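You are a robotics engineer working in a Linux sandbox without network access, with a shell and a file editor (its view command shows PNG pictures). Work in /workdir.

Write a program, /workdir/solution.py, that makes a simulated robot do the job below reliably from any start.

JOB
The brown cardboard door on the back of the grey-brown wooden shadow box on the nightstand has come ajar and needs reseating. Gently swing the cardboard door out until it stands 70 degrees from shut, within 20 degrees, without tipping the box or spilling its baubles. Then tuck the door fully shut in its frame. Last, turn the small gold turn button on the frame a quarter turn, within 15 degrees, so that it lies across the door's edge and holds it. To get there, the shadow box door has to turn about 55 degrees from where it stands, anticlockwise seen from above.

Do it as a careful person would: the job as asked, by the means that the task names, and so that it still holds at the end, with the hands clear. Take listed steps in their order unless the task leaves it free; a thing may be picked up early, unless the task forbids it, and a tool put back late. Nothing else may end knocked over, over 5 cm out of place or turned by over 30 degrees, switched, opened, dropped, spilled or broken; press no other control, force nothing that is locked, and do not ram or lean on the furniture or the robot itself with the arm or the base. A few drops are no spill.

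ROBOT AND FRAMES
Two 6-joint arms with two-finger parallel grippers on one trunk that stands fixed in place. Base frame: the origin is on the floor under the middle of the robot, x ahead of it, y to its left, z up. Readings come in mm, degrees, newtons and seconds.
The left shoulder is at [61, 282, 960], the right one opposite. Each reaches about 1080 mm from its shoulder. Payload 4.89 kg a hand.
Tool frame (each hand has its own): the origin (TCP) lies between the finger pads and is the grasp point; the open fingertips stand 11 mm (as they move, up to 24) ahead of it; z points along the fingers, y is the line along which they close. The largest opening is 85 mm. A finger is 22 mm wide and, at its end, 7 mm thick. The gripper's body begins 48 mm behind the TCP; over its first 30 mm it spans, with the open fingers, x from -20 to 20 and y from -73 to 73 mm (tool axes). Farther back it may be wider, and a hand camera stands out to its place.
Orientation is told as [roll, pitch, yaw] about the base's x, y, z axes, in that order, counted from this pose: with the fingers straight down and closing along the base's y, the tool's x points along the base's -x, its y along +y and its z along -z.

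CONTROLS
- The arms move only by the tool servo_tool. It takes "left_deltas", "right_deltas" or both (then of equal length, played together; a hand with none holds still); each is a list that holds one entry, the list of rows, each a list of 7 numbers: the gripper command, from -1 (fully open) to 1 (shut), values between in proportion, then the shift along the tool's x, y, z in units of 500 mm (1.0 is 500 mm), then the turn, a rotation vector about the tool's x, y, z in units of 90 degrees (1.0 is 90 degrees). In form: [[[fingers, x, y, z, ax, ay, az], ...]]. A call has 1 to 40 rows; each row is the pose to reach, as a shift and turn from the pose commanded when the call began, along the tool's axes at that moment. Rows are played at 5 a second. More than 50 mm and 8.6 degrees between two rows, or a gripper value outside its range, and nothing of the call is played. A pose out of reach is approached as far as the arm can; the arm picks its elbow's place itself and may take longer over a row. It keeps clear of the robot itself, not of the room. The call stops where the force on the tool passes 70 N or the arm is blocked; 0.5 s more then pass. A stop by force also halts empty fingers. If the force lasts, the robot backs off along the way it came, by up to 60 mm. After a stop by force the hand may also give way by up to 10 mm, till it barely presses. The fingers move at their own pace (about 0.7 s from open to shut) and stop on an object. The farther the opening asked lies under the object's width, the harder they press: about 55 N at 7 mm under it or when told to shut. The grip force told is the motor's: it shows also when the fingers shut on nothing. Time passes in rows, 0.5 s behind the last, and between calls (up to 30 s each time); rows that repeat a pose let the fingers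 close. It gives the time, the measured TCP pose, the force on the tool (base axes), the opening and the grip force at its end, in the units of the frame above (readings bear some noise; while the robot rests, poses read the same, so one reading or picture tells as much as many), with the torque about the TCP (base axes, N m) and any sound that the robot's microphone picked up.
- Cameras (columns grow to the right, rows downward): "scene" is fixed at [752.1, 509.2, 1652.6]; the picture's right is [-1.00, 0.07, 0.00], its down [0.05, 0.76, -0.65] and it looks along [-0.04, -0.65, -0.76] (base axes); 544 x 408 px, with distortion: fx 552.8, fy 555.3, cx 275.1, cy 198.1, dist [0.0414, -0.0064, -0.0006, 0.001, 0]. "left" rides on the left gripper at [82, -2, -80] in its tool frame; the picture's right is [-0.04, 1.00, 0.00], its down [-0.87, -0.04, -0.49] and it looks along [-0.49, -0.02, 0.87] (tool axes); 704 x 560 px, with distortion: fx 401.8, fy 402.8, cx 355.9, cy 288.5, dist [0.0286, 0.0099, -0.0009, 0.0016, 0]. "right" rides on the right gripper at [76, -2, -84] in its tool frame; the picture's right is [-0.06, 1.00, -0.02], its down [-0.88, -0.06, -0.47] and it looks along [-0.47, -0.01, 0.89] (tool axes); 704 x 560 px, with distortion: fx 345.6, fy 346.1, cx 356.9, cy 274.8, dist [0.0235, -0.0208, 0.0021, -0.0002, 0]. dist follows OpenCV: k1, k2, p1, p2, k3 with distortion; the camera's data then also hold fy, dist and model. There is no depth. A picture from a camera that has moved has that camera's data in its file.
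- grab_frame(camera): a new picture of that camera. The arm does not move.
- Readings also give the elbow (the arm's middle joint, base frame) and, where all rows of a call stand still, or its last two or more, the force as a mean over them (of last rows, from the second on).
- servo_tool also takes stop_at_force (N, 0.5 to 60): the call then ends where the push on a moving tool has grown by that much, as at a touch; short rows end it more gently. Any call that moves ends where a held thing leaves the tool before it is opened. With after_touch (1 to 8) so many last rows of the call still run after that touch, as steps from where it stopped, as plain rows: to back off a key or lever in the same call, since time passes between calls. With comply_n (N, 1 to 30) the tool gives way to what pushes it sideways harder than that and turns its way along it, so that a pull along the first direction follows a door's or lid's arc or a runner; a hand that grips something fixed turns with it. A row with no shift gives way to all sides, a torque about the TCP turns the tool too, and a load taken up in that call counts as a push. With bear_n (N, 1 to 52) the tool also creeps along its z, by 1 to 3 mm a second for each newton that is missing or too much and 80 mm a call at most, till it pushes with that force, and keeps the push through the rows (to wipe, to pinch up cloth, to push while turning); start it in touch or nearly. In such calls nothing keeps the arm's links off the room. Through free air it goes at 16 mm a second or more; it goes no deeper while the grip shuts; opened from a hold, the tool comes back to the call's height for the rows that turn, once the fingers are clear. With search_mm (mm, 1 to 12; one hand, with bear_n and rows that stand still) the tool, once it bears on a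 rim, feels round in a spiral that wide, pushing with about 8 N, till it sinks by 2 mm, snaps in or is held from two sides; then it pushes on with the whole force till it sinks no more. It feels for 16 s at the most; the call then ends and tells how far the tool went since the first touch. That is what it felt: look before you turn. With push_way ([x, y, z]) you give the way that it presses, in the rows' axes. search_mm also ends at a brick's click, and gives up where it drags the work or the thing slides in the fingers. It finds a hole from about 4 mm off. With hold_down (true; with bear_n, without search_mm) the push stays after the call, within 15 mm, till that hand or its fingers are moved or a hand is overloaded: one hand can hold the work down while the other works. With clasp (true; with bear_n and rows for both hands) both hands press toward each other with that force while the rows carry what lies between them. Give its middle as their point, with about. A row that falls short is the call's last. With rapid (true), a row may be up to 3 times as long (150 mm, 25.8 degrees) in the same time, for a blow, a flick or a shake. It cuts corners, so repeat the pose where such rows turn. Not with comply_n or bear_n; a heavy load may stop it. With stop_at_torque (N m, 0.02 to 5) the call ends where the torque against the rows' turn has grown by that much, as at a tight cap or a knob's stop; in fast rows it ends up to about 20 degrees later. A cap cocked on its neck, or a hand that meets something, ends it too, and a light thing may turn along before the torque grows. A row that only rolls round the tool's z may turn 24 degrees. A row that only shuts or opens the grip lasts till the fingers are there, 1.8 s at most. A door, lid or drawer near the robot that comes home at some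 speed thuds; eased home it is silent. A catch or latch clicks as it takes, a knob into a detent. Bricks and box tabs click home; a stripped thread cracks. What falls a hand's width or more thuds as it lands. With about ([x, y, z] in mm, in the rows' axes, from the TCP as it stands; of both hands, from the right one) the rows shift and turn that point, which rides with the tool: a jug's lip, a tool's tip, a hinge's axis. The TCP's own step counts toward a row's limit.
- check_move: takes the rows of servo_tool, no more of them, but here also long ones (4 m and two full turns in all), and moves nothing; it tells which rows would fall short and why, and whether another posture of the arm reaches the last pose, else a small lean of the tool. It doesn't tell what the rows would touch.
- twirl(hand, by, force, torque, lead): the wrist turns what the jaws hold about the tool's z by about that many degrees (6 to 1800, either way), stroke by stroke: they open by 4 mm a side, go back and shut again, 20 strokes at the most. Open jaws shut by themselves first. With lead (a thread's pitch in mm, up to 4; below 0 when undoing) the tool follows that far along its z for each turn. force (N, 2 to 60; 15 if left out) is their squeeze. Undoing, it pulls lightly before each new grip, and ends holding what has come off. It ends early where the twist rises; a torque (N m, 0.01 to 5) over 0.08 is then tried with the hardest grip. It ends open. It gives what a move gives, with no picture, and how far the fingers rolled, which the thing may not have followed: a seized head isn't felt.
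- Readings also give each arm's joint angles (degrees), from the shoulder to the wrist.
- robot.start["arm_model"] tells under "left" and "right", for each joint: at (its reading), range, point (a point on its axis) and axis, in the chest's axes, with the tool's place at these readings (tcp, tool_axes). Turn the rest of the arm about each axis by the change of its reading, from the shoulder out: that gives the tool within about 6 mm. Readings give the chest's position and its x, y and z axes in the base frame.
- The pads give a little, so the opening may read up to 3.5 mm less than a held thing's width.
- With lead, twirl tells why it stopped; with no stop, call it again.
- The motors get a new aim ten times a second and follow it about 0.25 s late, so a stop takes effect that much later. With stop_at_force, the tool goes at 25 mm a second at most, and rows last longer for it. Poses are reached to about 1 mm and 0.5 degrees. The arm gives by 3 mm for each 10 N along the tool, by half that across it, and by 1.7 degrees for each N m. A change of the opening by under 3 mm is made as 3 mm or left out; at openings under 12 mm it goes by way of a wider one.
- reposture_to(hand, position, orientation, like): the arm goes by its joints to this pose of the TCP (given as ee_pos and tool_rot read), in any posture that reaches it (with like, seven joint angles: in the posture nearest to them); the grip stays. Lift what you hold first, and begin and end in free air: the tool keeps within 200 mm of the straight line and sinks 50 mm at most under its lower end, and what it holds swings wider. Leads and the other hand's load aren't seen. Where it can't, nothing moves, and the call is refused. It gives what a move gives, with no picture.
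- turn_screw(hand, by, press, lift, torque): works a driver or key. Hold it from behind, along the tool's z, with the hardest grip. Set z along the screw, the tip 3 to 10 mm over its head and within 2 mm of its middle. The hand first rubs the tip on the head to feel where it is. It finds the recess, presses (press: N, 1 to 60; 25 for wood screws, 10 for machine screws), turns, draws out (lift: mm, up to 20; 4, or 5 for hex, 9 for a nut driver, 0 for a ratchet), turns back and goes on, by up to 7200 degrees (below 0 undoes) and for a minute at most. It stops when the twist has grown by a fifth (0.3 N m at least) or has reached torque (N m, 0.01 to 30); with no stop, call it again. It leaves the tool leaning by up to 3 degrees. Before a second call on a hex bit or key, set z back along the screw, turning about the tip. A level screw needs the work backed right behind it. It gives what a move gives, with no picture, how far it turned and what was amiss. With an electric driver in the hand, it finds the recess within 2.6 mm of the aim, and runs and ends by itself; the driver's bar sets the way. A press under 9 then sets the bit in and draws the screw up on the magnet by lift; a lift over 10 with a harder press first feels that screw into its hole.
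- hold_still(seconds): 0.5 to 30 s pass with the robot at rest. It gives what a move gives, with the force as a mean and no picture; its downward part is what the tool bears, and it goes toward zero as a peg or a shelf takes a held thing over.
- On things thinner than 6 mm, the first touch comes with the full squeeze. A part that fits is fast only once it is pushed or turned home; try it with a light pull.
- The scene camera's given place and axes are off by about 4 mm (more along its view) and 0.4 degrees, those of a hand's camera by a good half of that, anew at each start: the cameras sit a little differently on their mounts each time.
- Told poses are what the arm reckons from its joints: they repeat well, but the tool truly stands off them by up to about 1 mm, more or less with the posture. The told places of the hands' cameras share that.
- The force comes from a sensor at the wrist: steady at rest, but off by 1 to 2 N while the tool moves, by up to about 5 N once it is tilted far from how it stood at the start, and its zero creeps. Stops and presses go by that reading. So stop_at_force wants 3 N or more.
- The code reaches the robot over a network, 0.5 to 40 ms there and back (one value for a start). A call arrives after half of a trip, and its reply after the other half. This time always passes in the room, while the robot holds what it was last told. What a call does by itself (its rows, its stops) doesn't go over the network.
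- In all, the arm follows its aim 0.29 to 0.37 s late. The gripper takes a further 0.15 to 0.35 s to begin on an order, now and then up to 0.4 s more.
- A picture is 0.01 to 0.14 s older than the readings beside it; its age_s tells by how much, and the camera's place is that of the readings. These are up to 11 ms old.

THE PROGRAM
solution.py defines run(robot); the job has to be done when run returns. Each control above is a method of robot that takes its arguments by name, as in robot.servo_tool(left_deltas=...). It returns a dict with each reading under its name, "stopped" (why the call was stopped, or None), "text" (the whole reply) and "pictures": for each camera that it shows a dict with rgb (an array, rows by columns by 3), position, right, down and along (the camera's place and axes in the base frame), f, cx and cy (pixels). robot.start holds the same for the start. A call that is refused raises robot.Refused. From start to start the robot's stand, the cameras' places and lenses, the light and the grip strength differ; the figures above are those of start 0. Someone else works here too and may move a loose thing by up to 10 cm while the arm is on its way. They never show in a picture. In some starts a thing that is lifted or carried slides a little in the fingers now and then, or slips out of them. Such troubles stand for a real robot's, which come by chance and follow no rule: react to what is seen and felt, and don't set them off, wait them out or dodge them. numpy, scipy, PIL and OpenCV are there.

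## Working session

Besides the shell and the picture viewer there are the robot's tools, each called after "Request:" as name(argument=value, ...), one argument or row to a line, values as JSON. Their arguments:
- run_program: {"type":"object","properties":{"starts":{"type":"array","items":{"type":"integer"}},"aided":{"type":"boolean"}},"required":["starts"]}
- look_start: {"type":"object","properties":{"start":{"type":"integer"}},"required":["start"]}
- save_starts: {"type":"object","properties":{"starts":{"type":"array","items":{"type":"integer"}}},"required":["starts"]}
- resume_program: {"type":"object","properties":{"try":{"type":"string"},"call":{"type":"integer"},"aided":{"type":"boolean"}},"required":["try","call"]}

Start 0 reads:
time_s: 0.0
left_ee_pos: [596.7, 290.7, 1172.9]
left_tool_rot: [0.0, 0.0, 0.0]
left_wrist_force: [0.0, 0.0, 0.0]
left_ft_torque: [0.0, 0.0, 0.0]
left_width: 85.3
left_grasp_force: 0.2
left_joint angles: [-0.5, 6.0, 0.0, 79.2, 85.3, 90.0, -0.5]
left_elbow: [105.0, 412.8, 1383.0]
right_ee_pos: [506.8, -238.5, 1131.8]
right_tool_rot: [0.0, 0.0, 0.0]
right_wrist_force: [0.0, 0.0, 0.0]
right_ft_torque: [0.0, 0.0, 0.0]
right_width: 85.3
right_grasp_force: 0.0
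right_joint angles: [6.0, -3.8, 0.0, 95.3, 91.5, 90.0, 5.9]
right_elbow: [31.0, -416.1, 1384.2]
chest position: [-0.0, -0.0, 959.8]
chest axes: [[1.0, 0.0, 0.0], [0.0, 1.0, 0.0], [0.0, 0.0, 1.0]]
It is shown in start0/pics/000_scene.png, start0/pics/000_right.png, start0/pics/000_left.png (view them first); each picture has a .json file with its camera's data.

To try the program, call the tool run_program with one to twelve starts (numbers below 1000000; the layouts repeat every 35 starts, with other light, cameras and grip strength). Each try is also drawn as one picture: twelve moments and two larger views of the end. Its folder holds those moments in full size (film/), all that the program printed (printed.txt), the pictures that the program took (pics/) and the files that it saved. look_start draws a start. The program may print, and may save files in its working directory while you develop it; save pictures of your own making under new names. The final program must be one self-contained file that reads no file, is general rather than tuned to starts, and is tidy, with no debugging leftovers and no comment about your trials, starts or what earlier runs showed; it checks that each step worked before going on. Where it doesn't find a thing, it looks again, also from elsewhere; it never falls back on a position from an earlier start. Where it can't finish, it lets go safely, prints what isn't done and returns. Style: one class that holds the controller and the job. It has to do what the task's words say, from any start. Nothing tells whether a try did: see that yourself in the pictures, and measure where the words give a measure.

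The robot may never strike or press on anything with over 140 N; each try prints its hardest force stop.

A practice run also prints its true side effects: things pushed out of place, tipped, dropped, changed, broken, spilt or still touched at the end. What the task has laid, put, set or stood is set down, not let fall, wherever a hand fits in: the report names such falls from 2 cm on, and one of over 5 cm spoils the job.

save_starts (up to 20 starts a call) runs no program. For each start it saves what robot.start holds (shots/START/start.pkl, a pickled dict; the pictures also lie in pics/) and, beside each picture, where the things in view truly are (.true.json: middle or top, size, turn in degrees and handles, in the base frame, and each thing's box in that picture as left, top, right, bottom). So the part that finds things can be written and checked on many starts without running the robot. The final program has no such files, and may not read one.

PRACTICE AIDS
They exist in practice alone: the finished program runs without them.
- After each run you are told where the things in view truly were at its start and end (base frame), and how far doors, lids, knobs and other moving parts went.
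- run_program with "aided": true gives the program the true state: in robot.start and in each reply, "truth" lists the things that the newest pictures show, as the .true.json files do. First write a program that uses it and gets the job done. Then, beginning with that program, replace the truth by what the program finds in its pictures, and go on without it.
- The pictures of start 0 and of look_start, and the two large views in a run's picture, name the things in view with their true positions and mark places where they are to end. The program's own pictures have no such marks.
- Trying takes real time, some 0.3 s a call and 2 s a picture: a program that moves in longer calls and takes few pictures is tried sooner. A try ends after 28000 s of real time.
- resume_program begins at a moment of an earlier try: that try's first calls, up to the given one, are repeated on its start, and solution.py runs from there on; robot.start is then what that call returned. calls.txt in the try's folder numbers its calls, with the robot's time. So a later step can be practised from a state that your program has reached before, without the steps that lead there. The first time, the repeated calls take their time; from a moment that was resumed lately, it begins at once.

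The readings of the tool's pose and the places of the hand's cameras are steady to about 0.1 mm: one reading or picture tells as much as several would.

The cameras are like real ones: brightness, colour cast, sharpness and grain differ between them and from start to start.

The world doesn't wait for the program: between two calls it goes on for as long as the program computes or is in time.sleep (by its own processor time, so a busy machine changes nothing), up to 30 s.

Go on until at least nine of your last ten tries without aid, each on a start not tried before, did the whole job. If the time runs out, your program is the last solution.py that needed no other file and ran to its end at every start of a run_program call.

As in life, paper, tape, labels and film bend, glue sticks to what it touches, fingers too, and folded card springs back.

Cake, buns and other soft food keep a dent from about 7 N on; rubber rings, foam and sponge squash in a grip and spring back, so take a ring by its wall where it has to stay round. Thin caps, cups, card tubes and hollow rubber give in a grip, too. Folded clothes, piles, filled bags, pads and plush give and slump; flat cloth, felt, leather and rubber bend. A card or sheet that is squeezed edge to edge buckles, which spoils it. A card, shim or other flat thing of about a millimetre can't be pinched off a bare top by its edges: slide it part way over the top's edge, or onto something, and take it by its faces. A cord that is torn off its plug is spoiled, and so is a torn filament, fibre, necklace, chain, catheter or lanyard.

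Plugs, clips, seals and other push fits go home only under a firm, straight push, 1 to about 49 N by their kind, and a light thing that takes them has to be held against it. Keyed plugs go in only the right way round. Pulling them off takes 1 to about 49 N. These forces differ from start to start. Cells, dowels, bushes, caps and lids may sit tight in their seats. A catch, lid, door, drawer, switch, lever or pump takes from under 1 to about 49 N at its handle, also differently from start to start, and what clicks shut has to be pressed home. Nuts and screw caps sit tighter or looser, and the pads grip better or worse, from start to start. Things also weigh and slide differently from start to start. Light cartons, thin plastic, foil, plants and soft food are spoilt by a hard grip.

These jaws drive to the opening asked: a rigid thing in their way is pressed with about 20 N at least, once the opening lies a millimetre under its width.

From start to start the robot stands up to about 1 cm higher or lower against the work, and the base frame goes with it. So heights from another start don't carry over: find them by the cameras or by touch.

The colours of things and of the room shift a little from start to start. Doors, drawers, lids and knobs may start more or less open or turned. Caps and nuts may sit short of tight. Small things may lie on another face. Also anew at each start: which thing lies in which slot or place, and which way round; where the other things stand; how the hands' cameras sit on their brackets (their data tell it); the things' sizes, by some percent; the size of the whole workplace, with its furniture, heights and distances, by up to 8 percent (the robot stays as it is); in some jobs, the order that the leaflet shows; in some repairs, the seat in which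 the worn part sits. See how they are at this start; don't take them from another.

```bash
cd /workdir && ls -laR . | head -50 && cat start0/pics/*.json
```

```text
.:
total 16
drwxr-xr-x  4 agent agent 4096 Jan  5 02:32 .
drwxr-xr-x 22 root  root  4096 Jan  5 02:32 ..
drwxr-xr-x  2 agent agent 4096 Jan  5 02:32 pics
drwxr-xr-x  3 agent agent 4096 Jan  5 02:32 start0

./pics:
total 8
drwxr-xr-x 2 agent agent 4096 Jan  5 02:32 .
drwxr-xr-x 4 agent agent 4096 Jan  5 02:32 ..

./start0:
total 12
drwxr-xr-x 3 agent agent 4096 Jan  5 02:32 .
drwxr-xr-x 4 agent agent 4096 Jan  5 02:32 ..
drwxr-xr-x 2 agent agent 4096 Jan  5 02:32 pics

./start0/pics:
total 1216
drwxr-xr-x 2 agent agent   4096 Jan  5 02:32 .
drwxr-xr-x 3 agent agent   4096 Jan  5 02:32 ..
-rw-r--r-- 1 agent agent    273 Jan  1  1970 000_left.json
-rw-r--r-- 1 agent agent 429608 Jan  1  1970 000_left.png
-rw-r--r-- 1 agent agent    277 Jan  1  1970 000_right.json
-rw-r--r-- 1 agent agent 502325 Jan  1  1970 000_right.png
-rw-r--r-- 1 agent agent    274 Jan  1  1970 000_scene.json
-rw-r--r-- 1 agent agent 287604 Jan  1  1970 000_scene.png
{"position": [514.6, 286.9, 1253.3], "right": [0.0451, 0.999, 0.0027], "down": [0.8724, -0.0408, 0.487], "along": [0.4866, -0.0197, -0.8734], "f": 401.8, "cx": 355.9, "cy": 288.5, "fy": 402.8, "dist": [0.0286, 0.0099, -0.0009, 0.0016, 0], "model": "radial", "age_s": 0.052}{"position": [430.3, -240.7, 1217.2], "right": [0.0565, 0.9982, 0.0204], "down": [0.8832, -0.0594, 0.4654], "along": [0.4658, -0.0083, -0.8849], "f": 345.6, "cx": 356.9, "cy": 274.8, "fy": 346.1, "dist": [0.0235, -0.0208, 0.0021, -0.0002, 0], "model": "radial", "age_s": 0.054}{"position": [752.1, 509.2, 1652.6], "right": [-0.9977, 0.0678, 0.0], "down": [0.0515, 0.7576, -0.6507], "along": [-0.0441, -0.6492, -0.7593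], "f": 552.8, "cx": 275.1, "cy": 198.1, "fy": 555.3, "dist": [0.0414, -0.0064, -0.0006, 0.001, 0], "model": "radial", "age_s": 0.118}
```

View /workdir/start0/pics/000_scene.png

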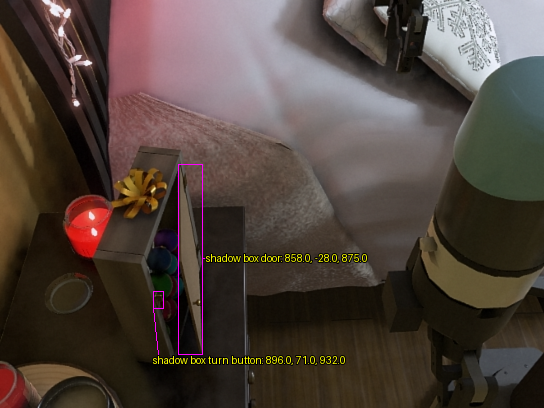

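View /workdir/start0/pics/000_right.png

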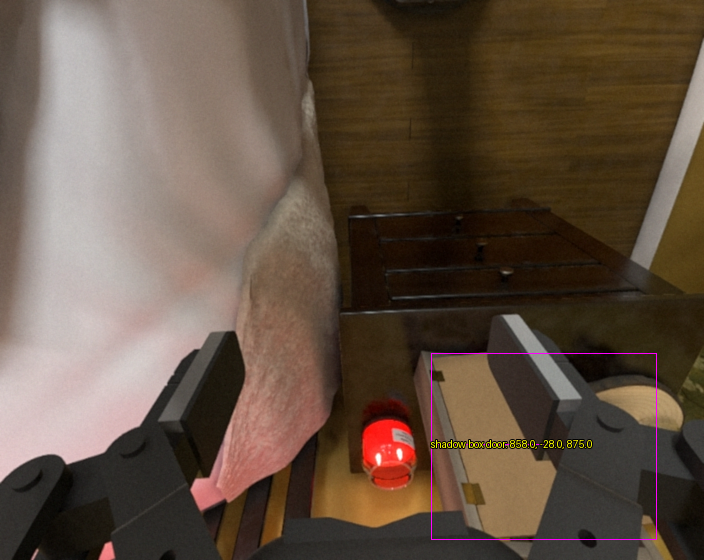

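View /workdir/start0/pics/000_left.png

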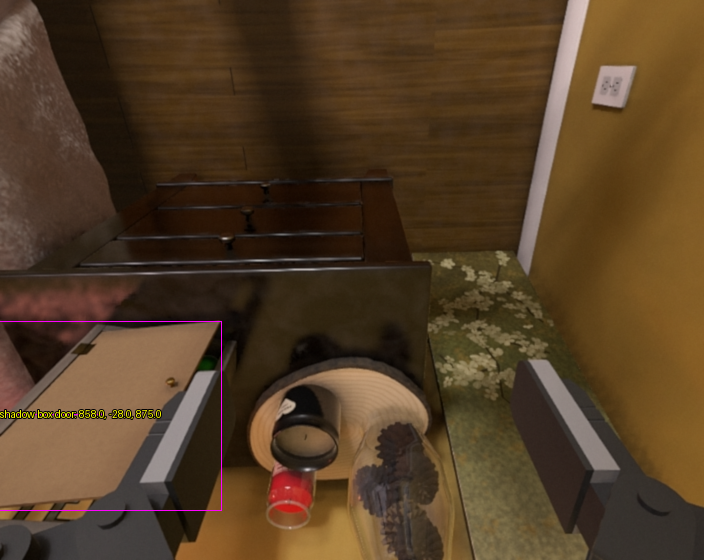

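Request:
save_starts(
  starts=[0,1,2,3,4,5,6,7,8,9,10,11,12,13,14,15,16,17,18,19],
)

```text
shots/0: start.pkl, pics/000_scene.true.json, pics/000_right.true.json, pics/000_left.true.json
shots/1: start.pkl, pics/000_scene.true.json, pics/000_right.true.json, pics/000_left.true.json
shots/2: start.pkl, pics/000_scene.true.json, pics/000_right.true.json, pics/000_left.true.json
shots/3: start.pkl, pics/000_scene.true.json, pics/000_right.true.json, pics/000_left.true.json
shots/4: start.pkl, pics/000_scene.true.json, pics/000_right.true.json, pics/000_left.true.json
shots/5: start.pkl, pics/000_scene.true.json, pics/000_right.true.json, pics/000_left.true.json
shots/6: start.pkl, pics/000_scene.true.json, pics/000_right.true.json, pics/000_left.true.json
shots/7: start.pkl, pics/000_scene.true.json, pics/000_right.true.json, pics/000_left.true.json
shots/8: start.pkl, pics/000_scene.true.json, pics/000_right.true.json, pics/000_left.true.json
shots/9: start.pkl, pics/000_scene.true.json, pics/000_right.true.json, pics/000_left.true.json
shots/10: start.pkl, pics/000_scene.true.json, pics/000_right.true.json, pics/000_left.true.json
shots/11: start.pkl, pics/000_scene.true.json, pics/000_right.true.json, pics/000_left.true.json
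shots/12: start.pkl, pics/000_scene.true.json, pics/000_right.true.json, pics/000_left.true.json
shots/13: start.pkl, pics/000_scene.true.json, pics/000_right.true.json, pics/000_left.true.json
shots/14: start.pkl, pics/000_scene.true.json, pics/000_right.true.json, pics/000_left.true.json
shots/15: start.pkl, pics/000_scene.true.json, pics/000_right.true.json, pics/000_left.true.json
shots/16: start.pkl, pics/000_scene.true.json, pics/000_right.true.json, pics/000_left.true.json
shots/17: start.pkl, pics/000_scene.true.json, pics/000_right.true.json, pics/000_left.true.json
shots/18: start.pkl, pics/000_scene.true.json, pics/000_right.true.json, pics/000_left.true.json
shots/19: start.pkl, pics/000_scene.true.json, pics/000_right.true.json, pics/000_left.true.json
```

```bash
cd /workdir && ls -R shots/0 && cat shots/0/pics/*.true.json; nproc; free -g; python3 -c "import cv2,scipy,numpy;print(cv2.__version__,scipy.__version__,numpy.__version__)"; pip list 2>/dev/null
```

```text
shots/0:
pics
start.pkl

shots/0/pics:
000_left.json
000_left.png
000_left.true.json
000_right.json
000_right.png
000_right.true.json
000_scene.json
000_scene.png
000_scene.true.json
{"time_s": 0.0, "things": [{"name": "shadow box door", "centre": [858.0, -28.0, 875.0], "handles": [[842.0, 47.0, 875.0]], "moves": "turns", "axis": [0.0, 0.0, 1.0], "pivot": [861.0, -121.0, 875.0], "now": 15.0, "shut_open": [0.0, 120.0], "box": [-13, 321, 221, 510]}, {"name": "shadow box turn button", "centre": [896.0, 71.0, 932.0], "moves": "turns", "axis": [-0.98, 0.2, 0.0], "pivot": [899.0, 70.0, 921.0], "now": 90.0, "shut_open": [0.0, 90.0]}]}{"time_s": 0.0, "things": [{"name": "shadow box door", "centre": [858.0, -28.0, 875.0], "handles": [[842.0, 47.0, 875.0]], "moves": "turns", "axis": [0.0, 0.0, 1.0], "pivot":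 [861.0, -121.0, 875.0], "now": 15.0, "shut_open": [0.0, 120.0], "box": [431, 353, 656, 539]}, {"name": "shadow box turn button", "centre": [896.0, 71.0, 932.0], "moves": "turns", "axis": [-0.98, 0.2, 0.0], "pivot": [899.0, 70.0, 921.0], "now": 90.0, "shut_open": [0.0, 90.0]}]}{"time_s": 0.0, "things": [{"name": "shadow box door", "centre": [858.0, -28.0, 875.0], "handles": [[842.0, 47.0, 875.0]], "moves": "turns", "axis": [0.0, 0.0, 1.0], "pivot": [861.0, -121.0, 875.0], "now": 15.0, "shut_open": [0.0, 120.0], "box": [178, 164, 202, 354]}, {"name": "shadow box turn button", "centre": [896.0, 71.0, 932.0], "moves": "turns", "axis": [-0.98, 0.2, 0.0], "pivot": [899.0, 70.0, 921.0], "now": 90.0, "shut_open": [0.0, 90.0], "box": [153, 291, 163, 308]}]}2
               total        used        free      shared  buff/cache   available
Mem:               3           0           3           0           0           3
Swap:              0           0           0
4.12.0 1.16.1 2.3.5
```

Request:
save_starts(
  starts=[20,21,22,23,24,25,26,27,28,29,30,31,32,33,34],
)

```text
shots/20: start.pkl, pics/000_scene.true.json, pics/000_right.true.json, pics/000_left.true.json
shots/21: start.pkl, pics/000_scene.true.json, pics/000_right.true.json, pics/000_left.true.json
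shots/22: start.pkl, pics/000_scene.true.json, pics/000_right.true.json, pics/000_left.true.json
shots/23: start.pkl, pics/000_scene.true.json, pics/000_right.true.json, pics/000_left.true.json
shots/24: start.pkl, pics/000_scene.true.json, pics/000_right.true.json, pics/000_left.true.json
shots/25: start.pkl, pics/000_scene.true.json, pics/000_right.true.json, pics/000_left.true.json
shots/26: start.pkl, pics/000_scene.true.json, pics/000_right.true.json, pics/000_left.true.json
shots/27: start.pkl, pics/000_scene.true.json, pics/000_right.true.json, pics/000_left.true.json
shots/28: start.pkl, pics/000_scene.true.json, pics/000_right.true.json, pics/000_left.true.json
shots/29: start.pkl, pics/000_scene.true.json, pics/000_right.true.json, pics/000_left.true.json
shots/30: start.pkl, pics/000_scene.true.json, pics/000_right.true.json, pics/000_left.true.json
shots/31: start.pkl, pics/000_scene.true.json, pics/000_right.true.json, pics/000_left.true.json
shots/32: start.pkl, pics/000_scene.true.json, pics/000_right.true.json, pics/000_left.true.json
shots/33: start.pkl, pics/000_scene.true.json, pics/000_right.true.json, pics/000_left.true.json
shots/34: start.pkl, pics/000_scene.true.json, pics/000_right.true.json, pics/000_left.true.json
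```

```bash
cd /workdir && cat > /tmp/a.py <<'E'
import json,pickle,numpy as np,os
np.set_printoptions(precision=1,suppress=True,linewidth=200)
s=pickle.load(open('shots/0/start.pkl','rb'))
for k,v in s.items():
    if k=='pictures':
        for c,d in v.items(): print(c,{a:(b if a!='rgb' else b.shape) for a,b in d.items()})
    else: print(k,v)
for i in range(35):
    if not os.path.exists(f'shots/{i}'): continue
    s=pickle.load(open(f'shots/{i}/start.pkl','rb'))
    t=json.load(open(f'shots/{i}/pics/000_scene.true.json'))['things']
    d,b=t[0],t[1]
    print(i,len(t),d['pivot'],d['centre'],d['handles'],d['now'],d['axis'],'|',b['pivot'],b['centre'],b['axis'],b['now'],b['shut_open'])
    print('    ',s['left_ee_pos'],s['right_ee_pos'],s['left_tool_rot'],s['pictures']['scene']['position'],s['pictures']['scene']['along'],s['pictures']['scene']['f'],s['pictures']['left']['f'],s['pictures']['right']['f'])
E
python3 /tmp/a.py
```

```text
stopped None
text time_s: 0.0
left_ee_pos: [596.7, 290.7, 1172.9]
left_tool_rot: [0.0, 0.0, 0.0]
left_wrist_force: [0.0, 0.0, 0.0]
left_ft_torque: [0.0, 0.0, 0.0]
left_width: 85.3
left_grasp_force: 0.2
left_joint angles: [-0.5, 6.0, 0.0, 79.2, 85.3, 90.0, -0.5]
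left_elbow: [105.0, 412.8, 1383.0]
right_ee_pos: [506.8, -238.5, 1131.8]
right_tool_rot: [0.0, 0.0, 0.0]
right_wrist_force: [0.0, 0.0, 0.0]
right_ft_torque: [0.0, 0.0, 0.0]
right_width: 85.3
right_grasp_force: 0.0
right_joint angles: [6.0, -3.8, 0.0, 95.3, 91.5, 90.0, 5.9]
right_elbow: [31.0, -416.1, 1384.2]
chest position: [-0.0, -0.0, 959.8]
chest axes: [[1.0, 0.0, 0.0], [0.0, 1.0, 0.0], [0.0, 0.0, 1.0]]
time_s 0.0
left_ee_pos [596.7, 290.7, 1172.9]
left_tool_rot [0.0, 0.0, 0.0]
left_wrist_force [0.0, 0.0, 0.0]
left_ft_torque [0.0, 0.0, 0.0]
left_width 85.3
left_grasp_force 0.2
left_joint angles [-0.5, 6.0, 0.0, 79.2, 85.3, 90.0, -0.5]
left_elbow [105.0, 412.8, 1383.0]
right_ee_pos [506.8, -238.5, 1131.8]
right_tool_rot [0.0, 0.0, 0.0]
right_wrist_force [0.0, 0.0, 0.0]
right_ft_torque [0.0, 0.0, 0.0]
right_width 85.3
right_grasp_force 0.0
right_joint angles [6.0, -3.8, 0.0, 95.3, 91.5, 90.0, 5.9]
right_elbow [31.0, -416.1, 1384.2]
chest position [-0.0, -0.0, 959.8]
chest axes [[1.0, 0.0, 0.0], [0.0, 1.0, 0.0], [0.0, 0.0, 1.0]]
scene {'position': array([ 752.1,  509.2, 1652.6]), 'right': array([-1. ,  0.1,  0. ]), 'down': array([ 0.1,  0.8, -0.7]), 'along': array([-0. , -0.6, -0.8]), 'f': 552.8, 'cx': 275.1, 'cy': 198.1, 'fy': 555.3, 'dist': array([ 0., -0., -0.,  0.,  0.]), 'model': 'radial', 'age_s': 0.118, 'rgb': (408, 544, 3)}
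right {'position': array([ 430.3, -240.7, 1217.2]), 'right': array([0.1, 1. , 0. ]), 'down': array([ 0.9, -0.1,  0.5]), 'along': array([ 0.5, -0. , -0.9]), 'f': 345.6, 'cx': 356.9, 'cy': 274.8, 'fy': 346.1, 'dist': array([ 0., -0.,  0., -0.,  0.]), 'model': 'radial', 'age_s': 0.054, 'rgb': (560, 704, 3)}
left {'position': array([ 514.6,  286.9, 1253.3]), 'right': array([0., 1., 0.]), 'down': array([ 0.9, -0. ,  0.5]), 'along': array([ 0.5, -0. , -0.9]), 'f': 401.8, 'cx': 355.9, 'cy': 288.5, 'fy': 402.8, 'dist': array([ 0.,  0., -0.,  0.,  0.]), 'model': 'radial', 'age_s': 0.052, 'rgb': (560, 704, 3)}
arm_model {'left': {'at': [-0.5, 6.05, 0.0, 79.22, 85.29, 90.01, -0.53], 'range': [[-170.0, 170.0], [-95.0, 112.0], [0.0, 0.0], [2.0, 164.0], [-66.0, 273.0], [-170.0, 170.0], [-175.0, 175.0]], 'point': [[60.0, 420.0, 0.0], [61.2, 282.0, 0.0], [61.2, 282.0, 0.0], [104.8, 413.4, 422.6], [495.5, 416.8, 455.0], [496.6, 289.8, 455.0], [596.6, 290.7, 355.0]], 'axis': [[0.0, 0.0, -1.0], [-0.0087, 1.0, 0.0], [0.0, 0.0, 0.0], [-0.0087, 1.0, 0.0], [0.0087, -1.0, 0.0], [1.0, 0.0087, 0.0004], [-0.0004, -0.0002, 1.0]], 'slides': [False, False, False, False, False, False, False], 'tcp': [596.7, 290.7, 213.0], 'tool_axes': [[-1.0, 0.0005, -0.0004], [0.0005, 1.0, 0.0002], [0.0004, 0.0002, -1.0]]}, 'right': {'at': [5.96, -3.84, 0.0, 95.34, 91.48, 89.98, 5.94], 'range': [[-170.0, 170.0], [-95.0, 112.0], [0.0, 0.0], [2.0, 164.0], [-66.0, 273.0], [-170.0, 170.0], [-175.0, 175.0]], 'point': [[60.0, -420.0, 0.0], [45.7, -282.7, 0.0], [45.7, -282.7, 0.0], [31.0, -416.0, 424.0], [420.7, -375.3, 413.8], [407.5, -249.0, 413.8], [506.9, -238.6, 313.8]], 'axis': [[0.0, 0.0, 1.0], [-0.1039, 0.9946, 0.0], [0.0, 0.0, 0.0], [-0.1039, 0.9946, 0.0], [0.1039, -0.9946, 0.0], [-0.9946, -0.1039, 0.0003], [-0.0003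, 0.0003, -1.0]], 'slides': [False, False, False, False, False, False, False], 'tcp': [506.9, -238.5, 171.8], 'tool_axes': [[-1.0, -0.0004, 0.0003], [-0.0004, 1.0, 0.0003], [-0.0003, 0.0003, -1.0]]}}
0 2 [861.0, -121.0, 875.0] [858.0, -28.0, 875.0] [[842.0, 47.0, 875.0]] 15.0 [0.0, 0.0, 1.0] | [899.0, 70.0, 921.0] [896.0, 71.0, 932.0] [-0.98, 0.2, 0.0] 90.0 [0.0, 90.0]
     [596.7, 290.7, 1172.9] [506.8, -238.5, 1131.8] [0.0, 0.0, 0.0] [ 752.1  509.2 1652.6] [-0.  -0.6 -0.8] 552.8 401.8 345.6
1 10 [732.0, 27.0, 823.0] [780.0, 98.0, 823.0] [[809.0, 163.0, 823.0]] 15.0 [0.0, 0.0, 1.0] | [864.0, 149.0, 866.0] [862.0, 151.0, 876.0] [-0.67, 0.74, 0.0] 90.0 [0.0, 90.0]
     [567.1, 330.3, 1074.8] [643.1, -161.2, 1058.9] [0.0, 0.0, 0.0] [ 912.1  527.2 1516.3] [-0.4 -0.6 -0.7] 575.2 328.6 378.5
2 2 [1026.0, -57.0, 877.0] [966.0, 12.0, 877.0] [[908.0, 60.0, 877.0]] 15.0 [0.0, 0.0, 1.0] | [937.0, 112.0, 922.0] [934.0, 111.0, 933.0] [-0.89, -0.46, 0.0] 90.0 [0.0, 90.0]
     [495.9, 261.1, 1168.5] [534.0, -169.3, 1172.6] [0.0, 0.1, 0.0] [ 632.5  716.  1432.7] [ 0.1 -0.9 -0.5] 552.8 391.0 340.1
3 9 [634.0, 437.0, 809.0] [550.0, 442.0, 809.0] [[480.0, 435.0, 809.0]] 15.0 [0.0, 0.0, 1.0] | [464.0, 489.0, 851.0] [464.0, 486.0, 860.0] [-0.3, -0.96, 0.0] 90.0 [0.0, 90.0]
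     [405.8, 567.3, 1044.4] [467.1, 84.2, 997.6] [-0.1, 0.1, -0.1] [-126.   608.3 1297.5] [ 0.8 -0.4 -0.5] 541.9 370.7 372.8
4 16 [725.0, -97.0, 885.0] [732.0, -5.0, 885.0] [[725.0, 72.0, 885.0]] 15.0 [0.0, 0.0, 1.0] | [784.0, 88.0, 931.0] [781.0, 89.0, 941.0] [-0.95, 0.31, 0.0] 90.0 [0.0, 90.0]
     [606.5, 277.0, 1113.6] [654.5, -247.2, 1087.0] [0.0, 0.0, 0.0] [ 817.4  445.1 1573.4] [-0.3 -0.5 -0.8] 558.3 344.2 342.8
5 9 [752.0, -98.0, 799.0] [750.0, -14.0, 799.0] [[737.0, 54.0, 799.0]] 15.0 [0.0, 0.0, 1.0] | [789.0, 73.0, 841.0] [786.0, 74.0, 851.0] [-0.98, 0.22, 0.0] 90.0 [0.0, 90.0]
     [616.4, 356.4, 983.3] [611.4, -232.2, 1050.3] [0.0, 0.0, 0.0] [ 850.7  594.9 1431.2] [-0.3 -0.7 -0.6] 552.8 365.0 326.4
6 16 [687.0, 73.0, 913.0] [597.0, 105.0, 913.0] [[520.0, 119.0, 913.0]] 15.0 [0.0, 0.0, 1.0] | [520.0, 182.0, 961.0] [518.0, 179.0, 972.0] [-0.55, -0.84, 0.0] 90.0 [0.0, 90.0]
     [630.7, 379.3, 1127.6] [546.2, -125.7, 1111.2] [0.0, 0.0, 0.0] [ 166.6  464.2 1625.1] [ 0.5 -0.5 -0.7] 515.2 387.5 361.6
7 13 [785.0, -199.0, 906.0] [805.0, -105.0, 906.0] [[809.0, -25.0, 906.0]] 15.0 [0.0, 0.0, 1.0] | [872.0, -16.0, 954.0] [869.0, -15.0, 965.0] [-0.9, 0.44, 0.0] 90.0 [0.0, 90.0]
     [585.8, 251.6, 1162.0] [648.6, -332.1, 1098.7] [0.0, -0.1, 0.0] [ 792.   404.7 1678. ] [-0.1 -0.5 -0.9] 558.3 360.0 350.1
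8 12 [682.0, -126.0, 834.0] [672.0, -40.0, 834.0] [[651.0, 29.0, 834.0]] 15.0 [0.0, 0.0, 1.0] | [703.0, 55.0, 878.0] [700.0, 55.0, 887.0] [-0.99, 0.12, 0.0] 90.0 [0.0, 90.0]
     [581.4, 275.9, 1049.6] [521.0, -207.2, 1093.4] [0.0, 0.0, 0.0] [ 186.6  343.9 1534.3] [ 0.6 -0.4 -0.7] 552.8 349.3 310.8
9 4 [722.0, -163.0, 883.0] [752.0, -75.0, 883.0] [[764.0, 2.0, 883.0]] 15.0 [0.0, 0.0, 1.0] | [826.0, 3.0, 930.0] [824.0, 5.0, 940.0] [-0.84, 0.54, 0.0] 90.0 [0.0, 90.0]
     [515.5, 219.6, 1177.2] [504.9, -243.6, 1132.6] [0.0, 0.0, 0.0] [ 589.6  575.9 1486.9] [ 0.1 -0.8 -0.6] 569.5 393.1 332.7
10 5 [754.0, -107.0, 888.0] [724.0, -17.0, 888.0] [[687.0, 52.0, 888.0]] 15.0 [0.0, 0.0, 1.0] | [736.0, 91.0, 935.0] [733.0, 91.0, 946.0] [-1.0, -0.08, 0.0] 90.0 [0.0, 90.0]
     [509.2, 234.9, 1168.6] [509.2, -232.8, 1087.3] [0.0, 0.0, 0.0] [ 748.6  517.7 1501.1] [-0.3 -0.7 -0.7] 563.9 319.5 339.9
11 3 [862.0, -215.0, 904.0] [907.0, -130.0, 904.0] [[931.0, -54.0, 904.0]] 15.0 [0.0, 0.0, 1.0] | [994.0, -63.0, 952.0] [992.0, -61.0, 962.0] [-0.75, 0.66, 0.0] 90.0 [0.0, 90.0]
     [539.6, 152.4, 1176.7] [538.5, -268.2, 1099.1] [0.0, -0.2, 0.0] [ 652.8  588.4 1460.3] [ 0.2 -0.9 -0.5] 552.8 363.1 341.7
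12 3 [847.0, -141.0, 900.0] [881.0, -53.0, 900.0] [[897.0, 23.0, 900.0]] 15.0 [0.0, 0.0, 1.0] | [960.0, 22.0, 947.0] [957.0, 23.0, 958.0] [-0.82, 0.58, 0.0] 90.0 [0.0, 90.0]
     [609.1, 209.1, 1121.2] [516.1, -218.7, 1147.8] [0.0, 0.0, 0.0] [ 959.3  601.2 1482.6] [-0.3 -0.8 -0.5] 547.3 409.6 320.3
13 2 [989.0, -95.0, 878.0] [933.0, -21.0, 878.0] [[877.0, 32.0, 878.0]] 15.0 [0.0, 0.0, 1.0] | [911.0, 83.0, 925.0] [908.0, 82.0, 935.0] [-0.92, -0.4, 0.0] 90.0 [0.0, 90.0]
     [619.1, 284.0, 1127.2] [519.6, -209.4, 1091.4] [0.0, 0.0, -0.2] [ 499.9  682.5 1923. ] [ 0.2 -0.6 -0.8] 552.8 406.6 379.0
14 16 [734.0, -158.0, 893.0] [730.0, -63.0, 893.0] [[714.0, 13.0, 893.0]] 15.0 [0.0, 0.0, 1.0] | [773.0, 37.0, 940.0] [769.0, 37.0, 951.0] [-0.98, 0.2, 0.0] 90.0 [0.0, 90.0]
     [560.1, 282.8, 1165.9] [604.9, -216.1, 1126.9] [0.0, 0.0, 0.0] [ 761.9  595.  1467.8] [-0.2 -0.8 -0.6] 569.5 327.2 321.3
15 16 [824.0, -19.0, 819.0] [773.0, 51.0, 819.0] [[722.0, 101.0, 819.0]] 15.0 [0.0, 0.0, 1.0] | [754.0, 149.0, 862.0] [752.0, 148.0, 872.0] [-0.93, -0.38, 0.0] 90.0 [0.0, 90.0]
     [656.4, 303.9, 1008.2] [550.8, -104.6, 1027.0] [0.0, 0.0, 0.0] [ 894.8 -243.4 1487.4] [-0.4  0.5 -0.8] 569.5 382.0 311.7
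16 8 [700.0, 382.0, 878.0] [607.0, 396.0, 878.0] [[530.0, 394.0, 878.0]] 15.0 [0.0, 0.0, 1.0] | [518.0, 455.0, 925.0] [517.0, 453.0, 936.0] [-0.38, -0.93, 0.0] 90.0 [0.0, 90.0]
     [392.2, 605.2, 1081.8] [473.8, 23.5, 1139.8] [0.1, -0.1, 0.1] [-134.   664.  1406.5] [ 0.8 -0.4 -0.5] 558.3 358.1 358.5
17 16 [648.0, 31.0, 892.0] [585.0, 100.0, 892.0] [[524.0, 147.0, 892.0]] 15.0 [0.0, 0.0, 1.0] | [553.0, 202.0, 939.0] [550.0, 200.0, 950.0] [-0.87, -0.49, 0.0] 90.0 [0.0, 90.0]
     [457.0, 434.3, 1138.8] [473.0, -42.4, 1161.3] [0.0, 0.0, 0.0] [ 129.5  503.1 1648.6] [ 0.4 -0.6 -0.7] 569.5 367.0 401.9
18 16 [745.0, -109.0, 822.0] [699.0, -35.0, 822.0] [[652.0, 20.0, 822.0]] 15.0 [0.0, 0.0, 1.0] | [688.0, 65.0, 866.0] [685.0, 64.0, 876.0] [-0.95, -0.31, 0.0] 90.0 [0.0, 90.0]
     [523.8, 197.6, 1063.7] [656.0, -276.6, 1038.7] [-0.1, 0.0, 0.0] [ 581.4  473.6 1478.7] [-0.1 -0.7 -0.7] 552.8 392.4 424.5
19 4 [882.0, -232.0, 912.0] [829.0, -152.0, 912.0] [[775.0, -94.0, 912.0]] 15.0 [0.0, 0.0, 1.0] | [813.0, -43.0, 960.0] [810.0, -44.0, 971.0] [-0.94, -0.34, 0.0] 90.0 [0.0, 90.0]
     [449.4, 151.4, 1196.3] [619.6, -394.1, 1154.9] [0.0, 0.0, 0.0] [1007.1 -604.6 1596.8] [-0.5  0.6 -0.6] 566.1 373.1 383.6
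20 16 [643.0, 66.0, 929.0] [559.0, 115.0, 929.0] [[483.0, 143.0, 929.0]] 15.0 [0.0, 0.0, 1.0] | [495.0, 207.0, 977.0] [493.0, 204.0, 988.0] [-0.69, -0.72, 0.0] 90.0 [0.0, 90.0]
     [596.7, 411.9, 1161.9] [464.2, -97.3, 1158.0] [0.0, 0.0, 0.0] [ 101.6  668.7 1474.6] [ 0.6 -0.6 -0.6] 558.3 386.8 348.8
21 6 [768.0, -157.0, 802.0] [765.0, -74.0, 802.0] [[750.0, -6.0, 802.0]] 15.0 [0.0, 0.0, 1.0] | [802.0, 15.0, 844.0] [799.0, 16.0, 853.0] [-0.98, 0.2, 0.0] 90.0 [0.0, 90.0]
     [645.0, 213.0, 1082.6] [641.6, -269.4, 1077.0] [0.0, 0.0, 0.0] [ 916.3  455.4 1400.2] [-0.4 -0.7 -0.6] 575.2 372.4 327.7
22 8 [653.0, -82.0, 829.0] [595.0, -18.0, 829.0] [[539.0, 27.0, 829.0]] 15.0 [0.0, 0.0, 1.0] | [566.0, 77.0, 873.0] [563.0, 76.0, 883.0] [-0.88, -0.47, 0.0] 90.0 [0.0, 90.0]
     [559.9, 242.3, 1120.5] [540.4, -150.2, 1030.3] [0.0, 0.0, 0.0] [ 282.   589.5 1446.2] [ 0.2 -0.8 -0.6] 552.8 330.1 380.4
23 16 [598.0, 38.0, 905.0] [555.0, 123.0, 905.0] [[508.0, 186.0, 905.0]] 15.0 [0.0, 0.0, 1.0] | [552.0, 232.0, 953.0] [549.0, 231.0, 964.0] [-0.97, -0.23, 0.0] 90.0 [0.0, 90.0]
     [514.2, 437.1, 1173.0] [472.0, -46.7, 1112.6] [0.0, 0.0, 0.0] [ 123.6  506.5 1659.7] [ 0.4 -0.5 -0.7] 569.5 356.6 348.3
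24 16 [713.0, -18.0, 883.0] [745.0, 70.0, 883.0] [[759.0, 147.0, 883.0]] 15.0 [0.0, 0.0, 1.0] | [822.0, 146.0, 930.0] [819.0, 148.0, 941.0] [-0.83, 0.55, 0.0] 90.0 [0.0, 90.0]
     [654.6, 443.0, 1110.3] [555.6, -76.6, 1103.4] [0.0, 0.0, 0.0] [ 883.7  614.  1559.3] [-0.3 -0.6 -0.7] 547.3 391.1 386.4
25 13 [776.0, -66.0, 820.0] [789.0, 19.0, 820.0] [[788.0, 91.0, 820.0]] 15.0 [0.0, 0.0, 1.0] | [845.0, 102.0, 863.0] [842.0, 103.0, 873.0] [-0.92, 0.39, 0.0] 90.0 [0.0, 90.0]
     [644.4, 290.4, 1082.5] [622.6, -128.9, 1025.2] [0.0, 0.0, -0.1] [ 558.3  660.  1341.3] [ 0.1 -0.9 -0.5] 547.3 381.6 367.0
26 16 [704.0, -113.0, 822.0] [673.0, -31.0, 822.0] [[637.0, 31.0, 822.0]] 15.0 [0.0, 0.0, 1.0] | [681.0, 68.0, 866.0] [679.0, 68.0, 876.0] [-0.99, -0.12, 0.0] 90.0 [0.0, 90.0]
     [529.7, 288.4, 1020.2] [683.7, -217.4, 1018.9] [0.0, 0.0, 0.0] [ 616.5  564.  1495.8] [ 0.  -0.7 -0.7] 552.8 402.7 365.9
27 16 [591.0, -118.0, 828.0] [582.0, -32.0, 828.0] [[562.0, 38.0, 828.0]] 15.0 [0.0, 0.0, 1.0] | [614.0, 63.0, 871.0] [611.0, 63.0, 881.0] [-0.99, 0.13, 0.0] 90.0 [0.0, 90.0]
     [672.5, 264.5, 1062.4] [541.3, -145.9, 1093.0] [0.0, 0.0, 0.0] [ 290.6  503.5 1568.9] [ 0.2 -0.7 -0.7] 558.3 324.6 331.9
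28 5 [841.0, -82.0, 893.0] [798.0, 3.0, 893.0] [[751.0, 67.0, 893.0]] 15.0 [0.0, 0.0, 1.0] | [795.0, 112.0, 941.0] [792.0, 111.0, 951.0] [-0.97, -0.22, 0.0] 90.0 [0.0, 90.0]
     [470.6, 304.3, 1175.9] [544.4, -133.5, 1152.7] [0.0, 0.0, 0.0] [ 576.7  720.8 1427.8] [ 0.1 -0.9 -0.5] 569.5 327.8 397.5
29 11 [708.0, -96.0, 817.0] [704.0, -11.0, 817.0] [[689.0, 58.0, 817.0]] 15.0 [0.0, 0.0, 1.0] | [742.0, 80.0, 860.0] [739.0, 80.0, 870.0] [-0.98, 0.19, 0.0] 90.0 [0.0, 90.0]
     [587.3, 331.4, 1095.9] [531.4, -179.2, 1005.9] [0.0, 0.0, 0.0] [ 859.6  619.8 1358.6] [-0.4 -0.7 -0.5] 563.9 356.4 307.3
30 10 [726.0, -145.0, 888.0] [740.0, -54.0, 888.0] [[740.0, 23.0, 888.0]] 15.0 [0.0, 0.0, 1.0] | [800.0, 34.0, 934.0] [797.0, 35.0, 944.0] [-0.92, 0.39, 0.0] 90.0 [0.0, 90.0]
     [540.6, 248.6, 1086.7] [531.3, -179.1, 1166.6] [0.0, 0.0, 0.0] [ 820.7  553.4 1478.3] [-0.3 -0.8 -0.6] 581.0 414.5 336.6
31 15 [710.0, -120.0, 808.0] [720.0, -34.0, 808.0] [[717.0, 37.0, 808.0]] 15.0 [0.0, 0.0, 1.0] | [773.0, 49.0, 851.0] [770.0, 50.0, 861.0] [-0.93, 0.36, 0.0] 90.0 [0.0, 90.0]
     [626.1, 256.2, 1016.9] [531.1, -179.4, 1026.4] [-0.1, -0.1, 0.0] [ 873.   538.5 1337.5] [-0.4 -0.8 -0.6] 552.8 336.8 377.5
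32 16 [732.0, -93.0, 821.0] [703.0, -12.0, 821.0] [[669.0, 50.0, 821.0]] 15.0 [0.0, 0.0, 1.0] | [713.0, 86.0, 864.0] [710.0, 86.0, 874.0] [-1.0, -0.1, 0.0] 90.0 [0.0, 90.0]
     [554.4, 290.3, 1044.8] [675.4, -255.8, 1018.5] [0.0, 0.0, 0.0] [ 644.2  464.4 1563.2] [-0.1 -0.6 -0.8] 558.3 377.4 320.9
33 16 [728.0, -138.0, 828.0] [750.0, -54.0, 828.0] [[756.0, 18.0, 828.0]] 15.0 [0.0, 0.0, 1.0] | [813.0, 23.0, 871.0] [811.0, 24.0, 881.0] [-0.88, 0.47, 0.0] 90.0 [0.0, 90.0]
     [677.6, 366.2, 1063.9] [668.1, -351.0, 1061.1] [-0.1, 0.1, 0.0] [ 858.   583.9 1517.3] [-0.2 -0.6 -0.7] 581.0 344.1 334.4
34 6 [776.0, -134.0, 787.0] [738.0, -60.0, 787.0] [[698.0, -4.0, 787.0]] 15.0 [0.0, 0.0, 1.0] | [736.0, 36.0, 828.0] [733.0, 35.0, 838.0] [-0.97, -0.22, 0.0] 90.0 [0.0, 90.0]
     [536.5, 163.6, 1067.7] [597.8, -291.7, 1054.3] [0.1, -0.1, 0.0] [ 804.5 -445.9 1490.7] [-0.3  0.6 -0.7] 563.9 380.1 319.9
```

```bash
cd /workdir && cat > /tmp/b.py <<'E'
import json,pickle,numpy as np,cv2
for t in json.load(open('shots/4/pics/000_scene.true.json'))['things']: print(t)
for cam,sz in (('scene',(408,306)),('left',(400,318)),('right',(400,318))):
  for part in (0,1):
    ims=[]
    for i in range(part*20,part*20+20):
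        if i<35:
            im=cv2.resize(cv2.imread(f'shots/{i}/pics/000_{cam}.png'),sz,interpolation=cv2.INTER_AREA)
            cv2.putText(im,str(i),(5,22),0,0.8,(0,255,255),2)
        else: im=np.zeros((sz[1],sz[0],3),np.uint8)
        ims.append(im)
    cv2.imwrite(f'/tmp/m_{cam}{part}.png',np.vstack([np.hstack(ims[r*5:r*5+5]) for r in range(4-part)]))
E
python3 /tmp/b.py
```

```text
{'name': 'shadow box door', 'centre': [732.0, -5.0, 885.0], 'handles': [[725.0, 72.0, 885.0]], 'moves': 'turns', 'axis': [0.0, 0.0, 1.0], 'pivot': [725.0, -97.0, 885.0], 'now': 15.0, 'shut_open': [0.0, 120.0], 'box': [156, 141, 215, 345]}
{'name': 'shadow box turn button', 'centre': [781.0, 89.0, 941.0], 'moves': 'turns', 'axis': [-0.95, 0.31, 0.0], 'pivot': [784.0, 88.0, 931.0], 'now': 90.0, 'shut_open': [0.0, 90.0], 'box': [167, 286, 178, 305]}
{'name': 'gift bow', 'centre': [785.0, -20.0, 1057.0], 'size': [99.0, 81.0, 28.0], 'yaw': 72.0, 'tilt': 0, 'foot_top_z': [1043.0, 1071.0], 'box': [90, 144, 159, 210]}
{'name': 'bauble', 'centre': [770.0, -67.0, 875.0], 'size': [43.0, 43.0, 43.0], 'yaw': -131.0, 'tilt': 74, 'foot_top_z': [840.0, 910.0], 'box': [157, 219, 163, 241]}
{'name': 'bauble', 'centre': [763.0, -89.0, 839.0], 'size': [43.0, 43.0, 43.0], 'yaw': 178.0, 'tilt': 114, 'foot_top_z': [810.0, 868.0], 'box': [157, 218, 166, 242]}
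{'name': 'bauble', 'centre': [784.0, -26.0, 879.0], 'size': [43.0, 43.0, 43.0], 'yaw': 169.0, 'tilt': 57, 'foot_top_z': [842.0, 917.0], 'box': [157, 241, 163, 261]}
{'name': 'shadow box', 'centre': [785.0, -19.0, 885.0], 'size': [218.0, 68.0, 316.0], 'yaw': 72.0, 'tilt': 0, 'foot_top_z': [726.0, 1043.0], 'box': [94, 121, 187, 371]}
{'name': 'bauble', 'centre': [778.0, -42.0, 840.0], 'size': [43.0, 43.0, 43.0], 'yaw': -102.0, 'tilt': 65, 'foot_top_z': [805.0, 875.0], 'box': [160, 247, 166, 267]}
{'name': 'bauble', 'centre': [771.0, -65.0, 803.0], 'size': [45.0, 45.0, 45.0], 'yaw': 168.0, 'tilt': 108, 'foot_top_z': [767.0, 838.0], 'box': [160, 243, 169, 269]}
{'name': 'bauble', 'centre': [793.0, 2.0, 843.0], 'size': [50.0, 50.0, 50.0], 'yaw': -108.0, 'tilt': 26, 'foot_top_z': [808.0, 878.0], 'box': [161, 268, 169, 287]}
{'name': 'bauble', 'centre': [764.0, -88.0, 764.0], 'size': [45.0, 45.0, 45.0], 'yaw': 4.0, 'tilt': 144, 'foot_top_z': [727.0, 800.0], 'box': [162, 244, 173, 269]}
{'name': 'bauble', 'centre': [785.0, -21.0, 802.0], 'size': [45.0, 45.0, 45.0], 'yaw': -135.0, 'tilt': 45, 'foot_top_z': [766.0, 837.0], 'box': [164, 270, 170, 287]}
{'name': 'bauble', 'centre': [778.0, -44.0, 763.0], 'size': [45.0, 45.0, 45.0], 'yaw': 151.0, 'tilt': 156, 'foot_top_z': [732.0, 794.0], 'box': [163, 269, 174, 289]}
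{'name': 'bauble', 'centre': [808.0, 50.0, 837.0], 'size': [43.0, 43.0, 43.0], 'yaw': 21.0, 'tilt': 129, 'foot_top_z': [800.0, 874.0]}
{'name': 'black jar candle', 'centre': [853.0, 244.0, 796.0], 'size': [107.0, 107.0, 91.0], 'yaw': -82.0, 'tilt': 0, 'foot_top_z': [750.0, 841.0], 'box': [156, 416, 187, 420]}
{'name': 'bauble', 'centre': [800.0, 25.0, 802.0], 'size': [45.0, 45.0, 45.0], 'yaw': 57.0, 'tilt': 93, 'foot_top_z': [772.0, 831.0]}
```

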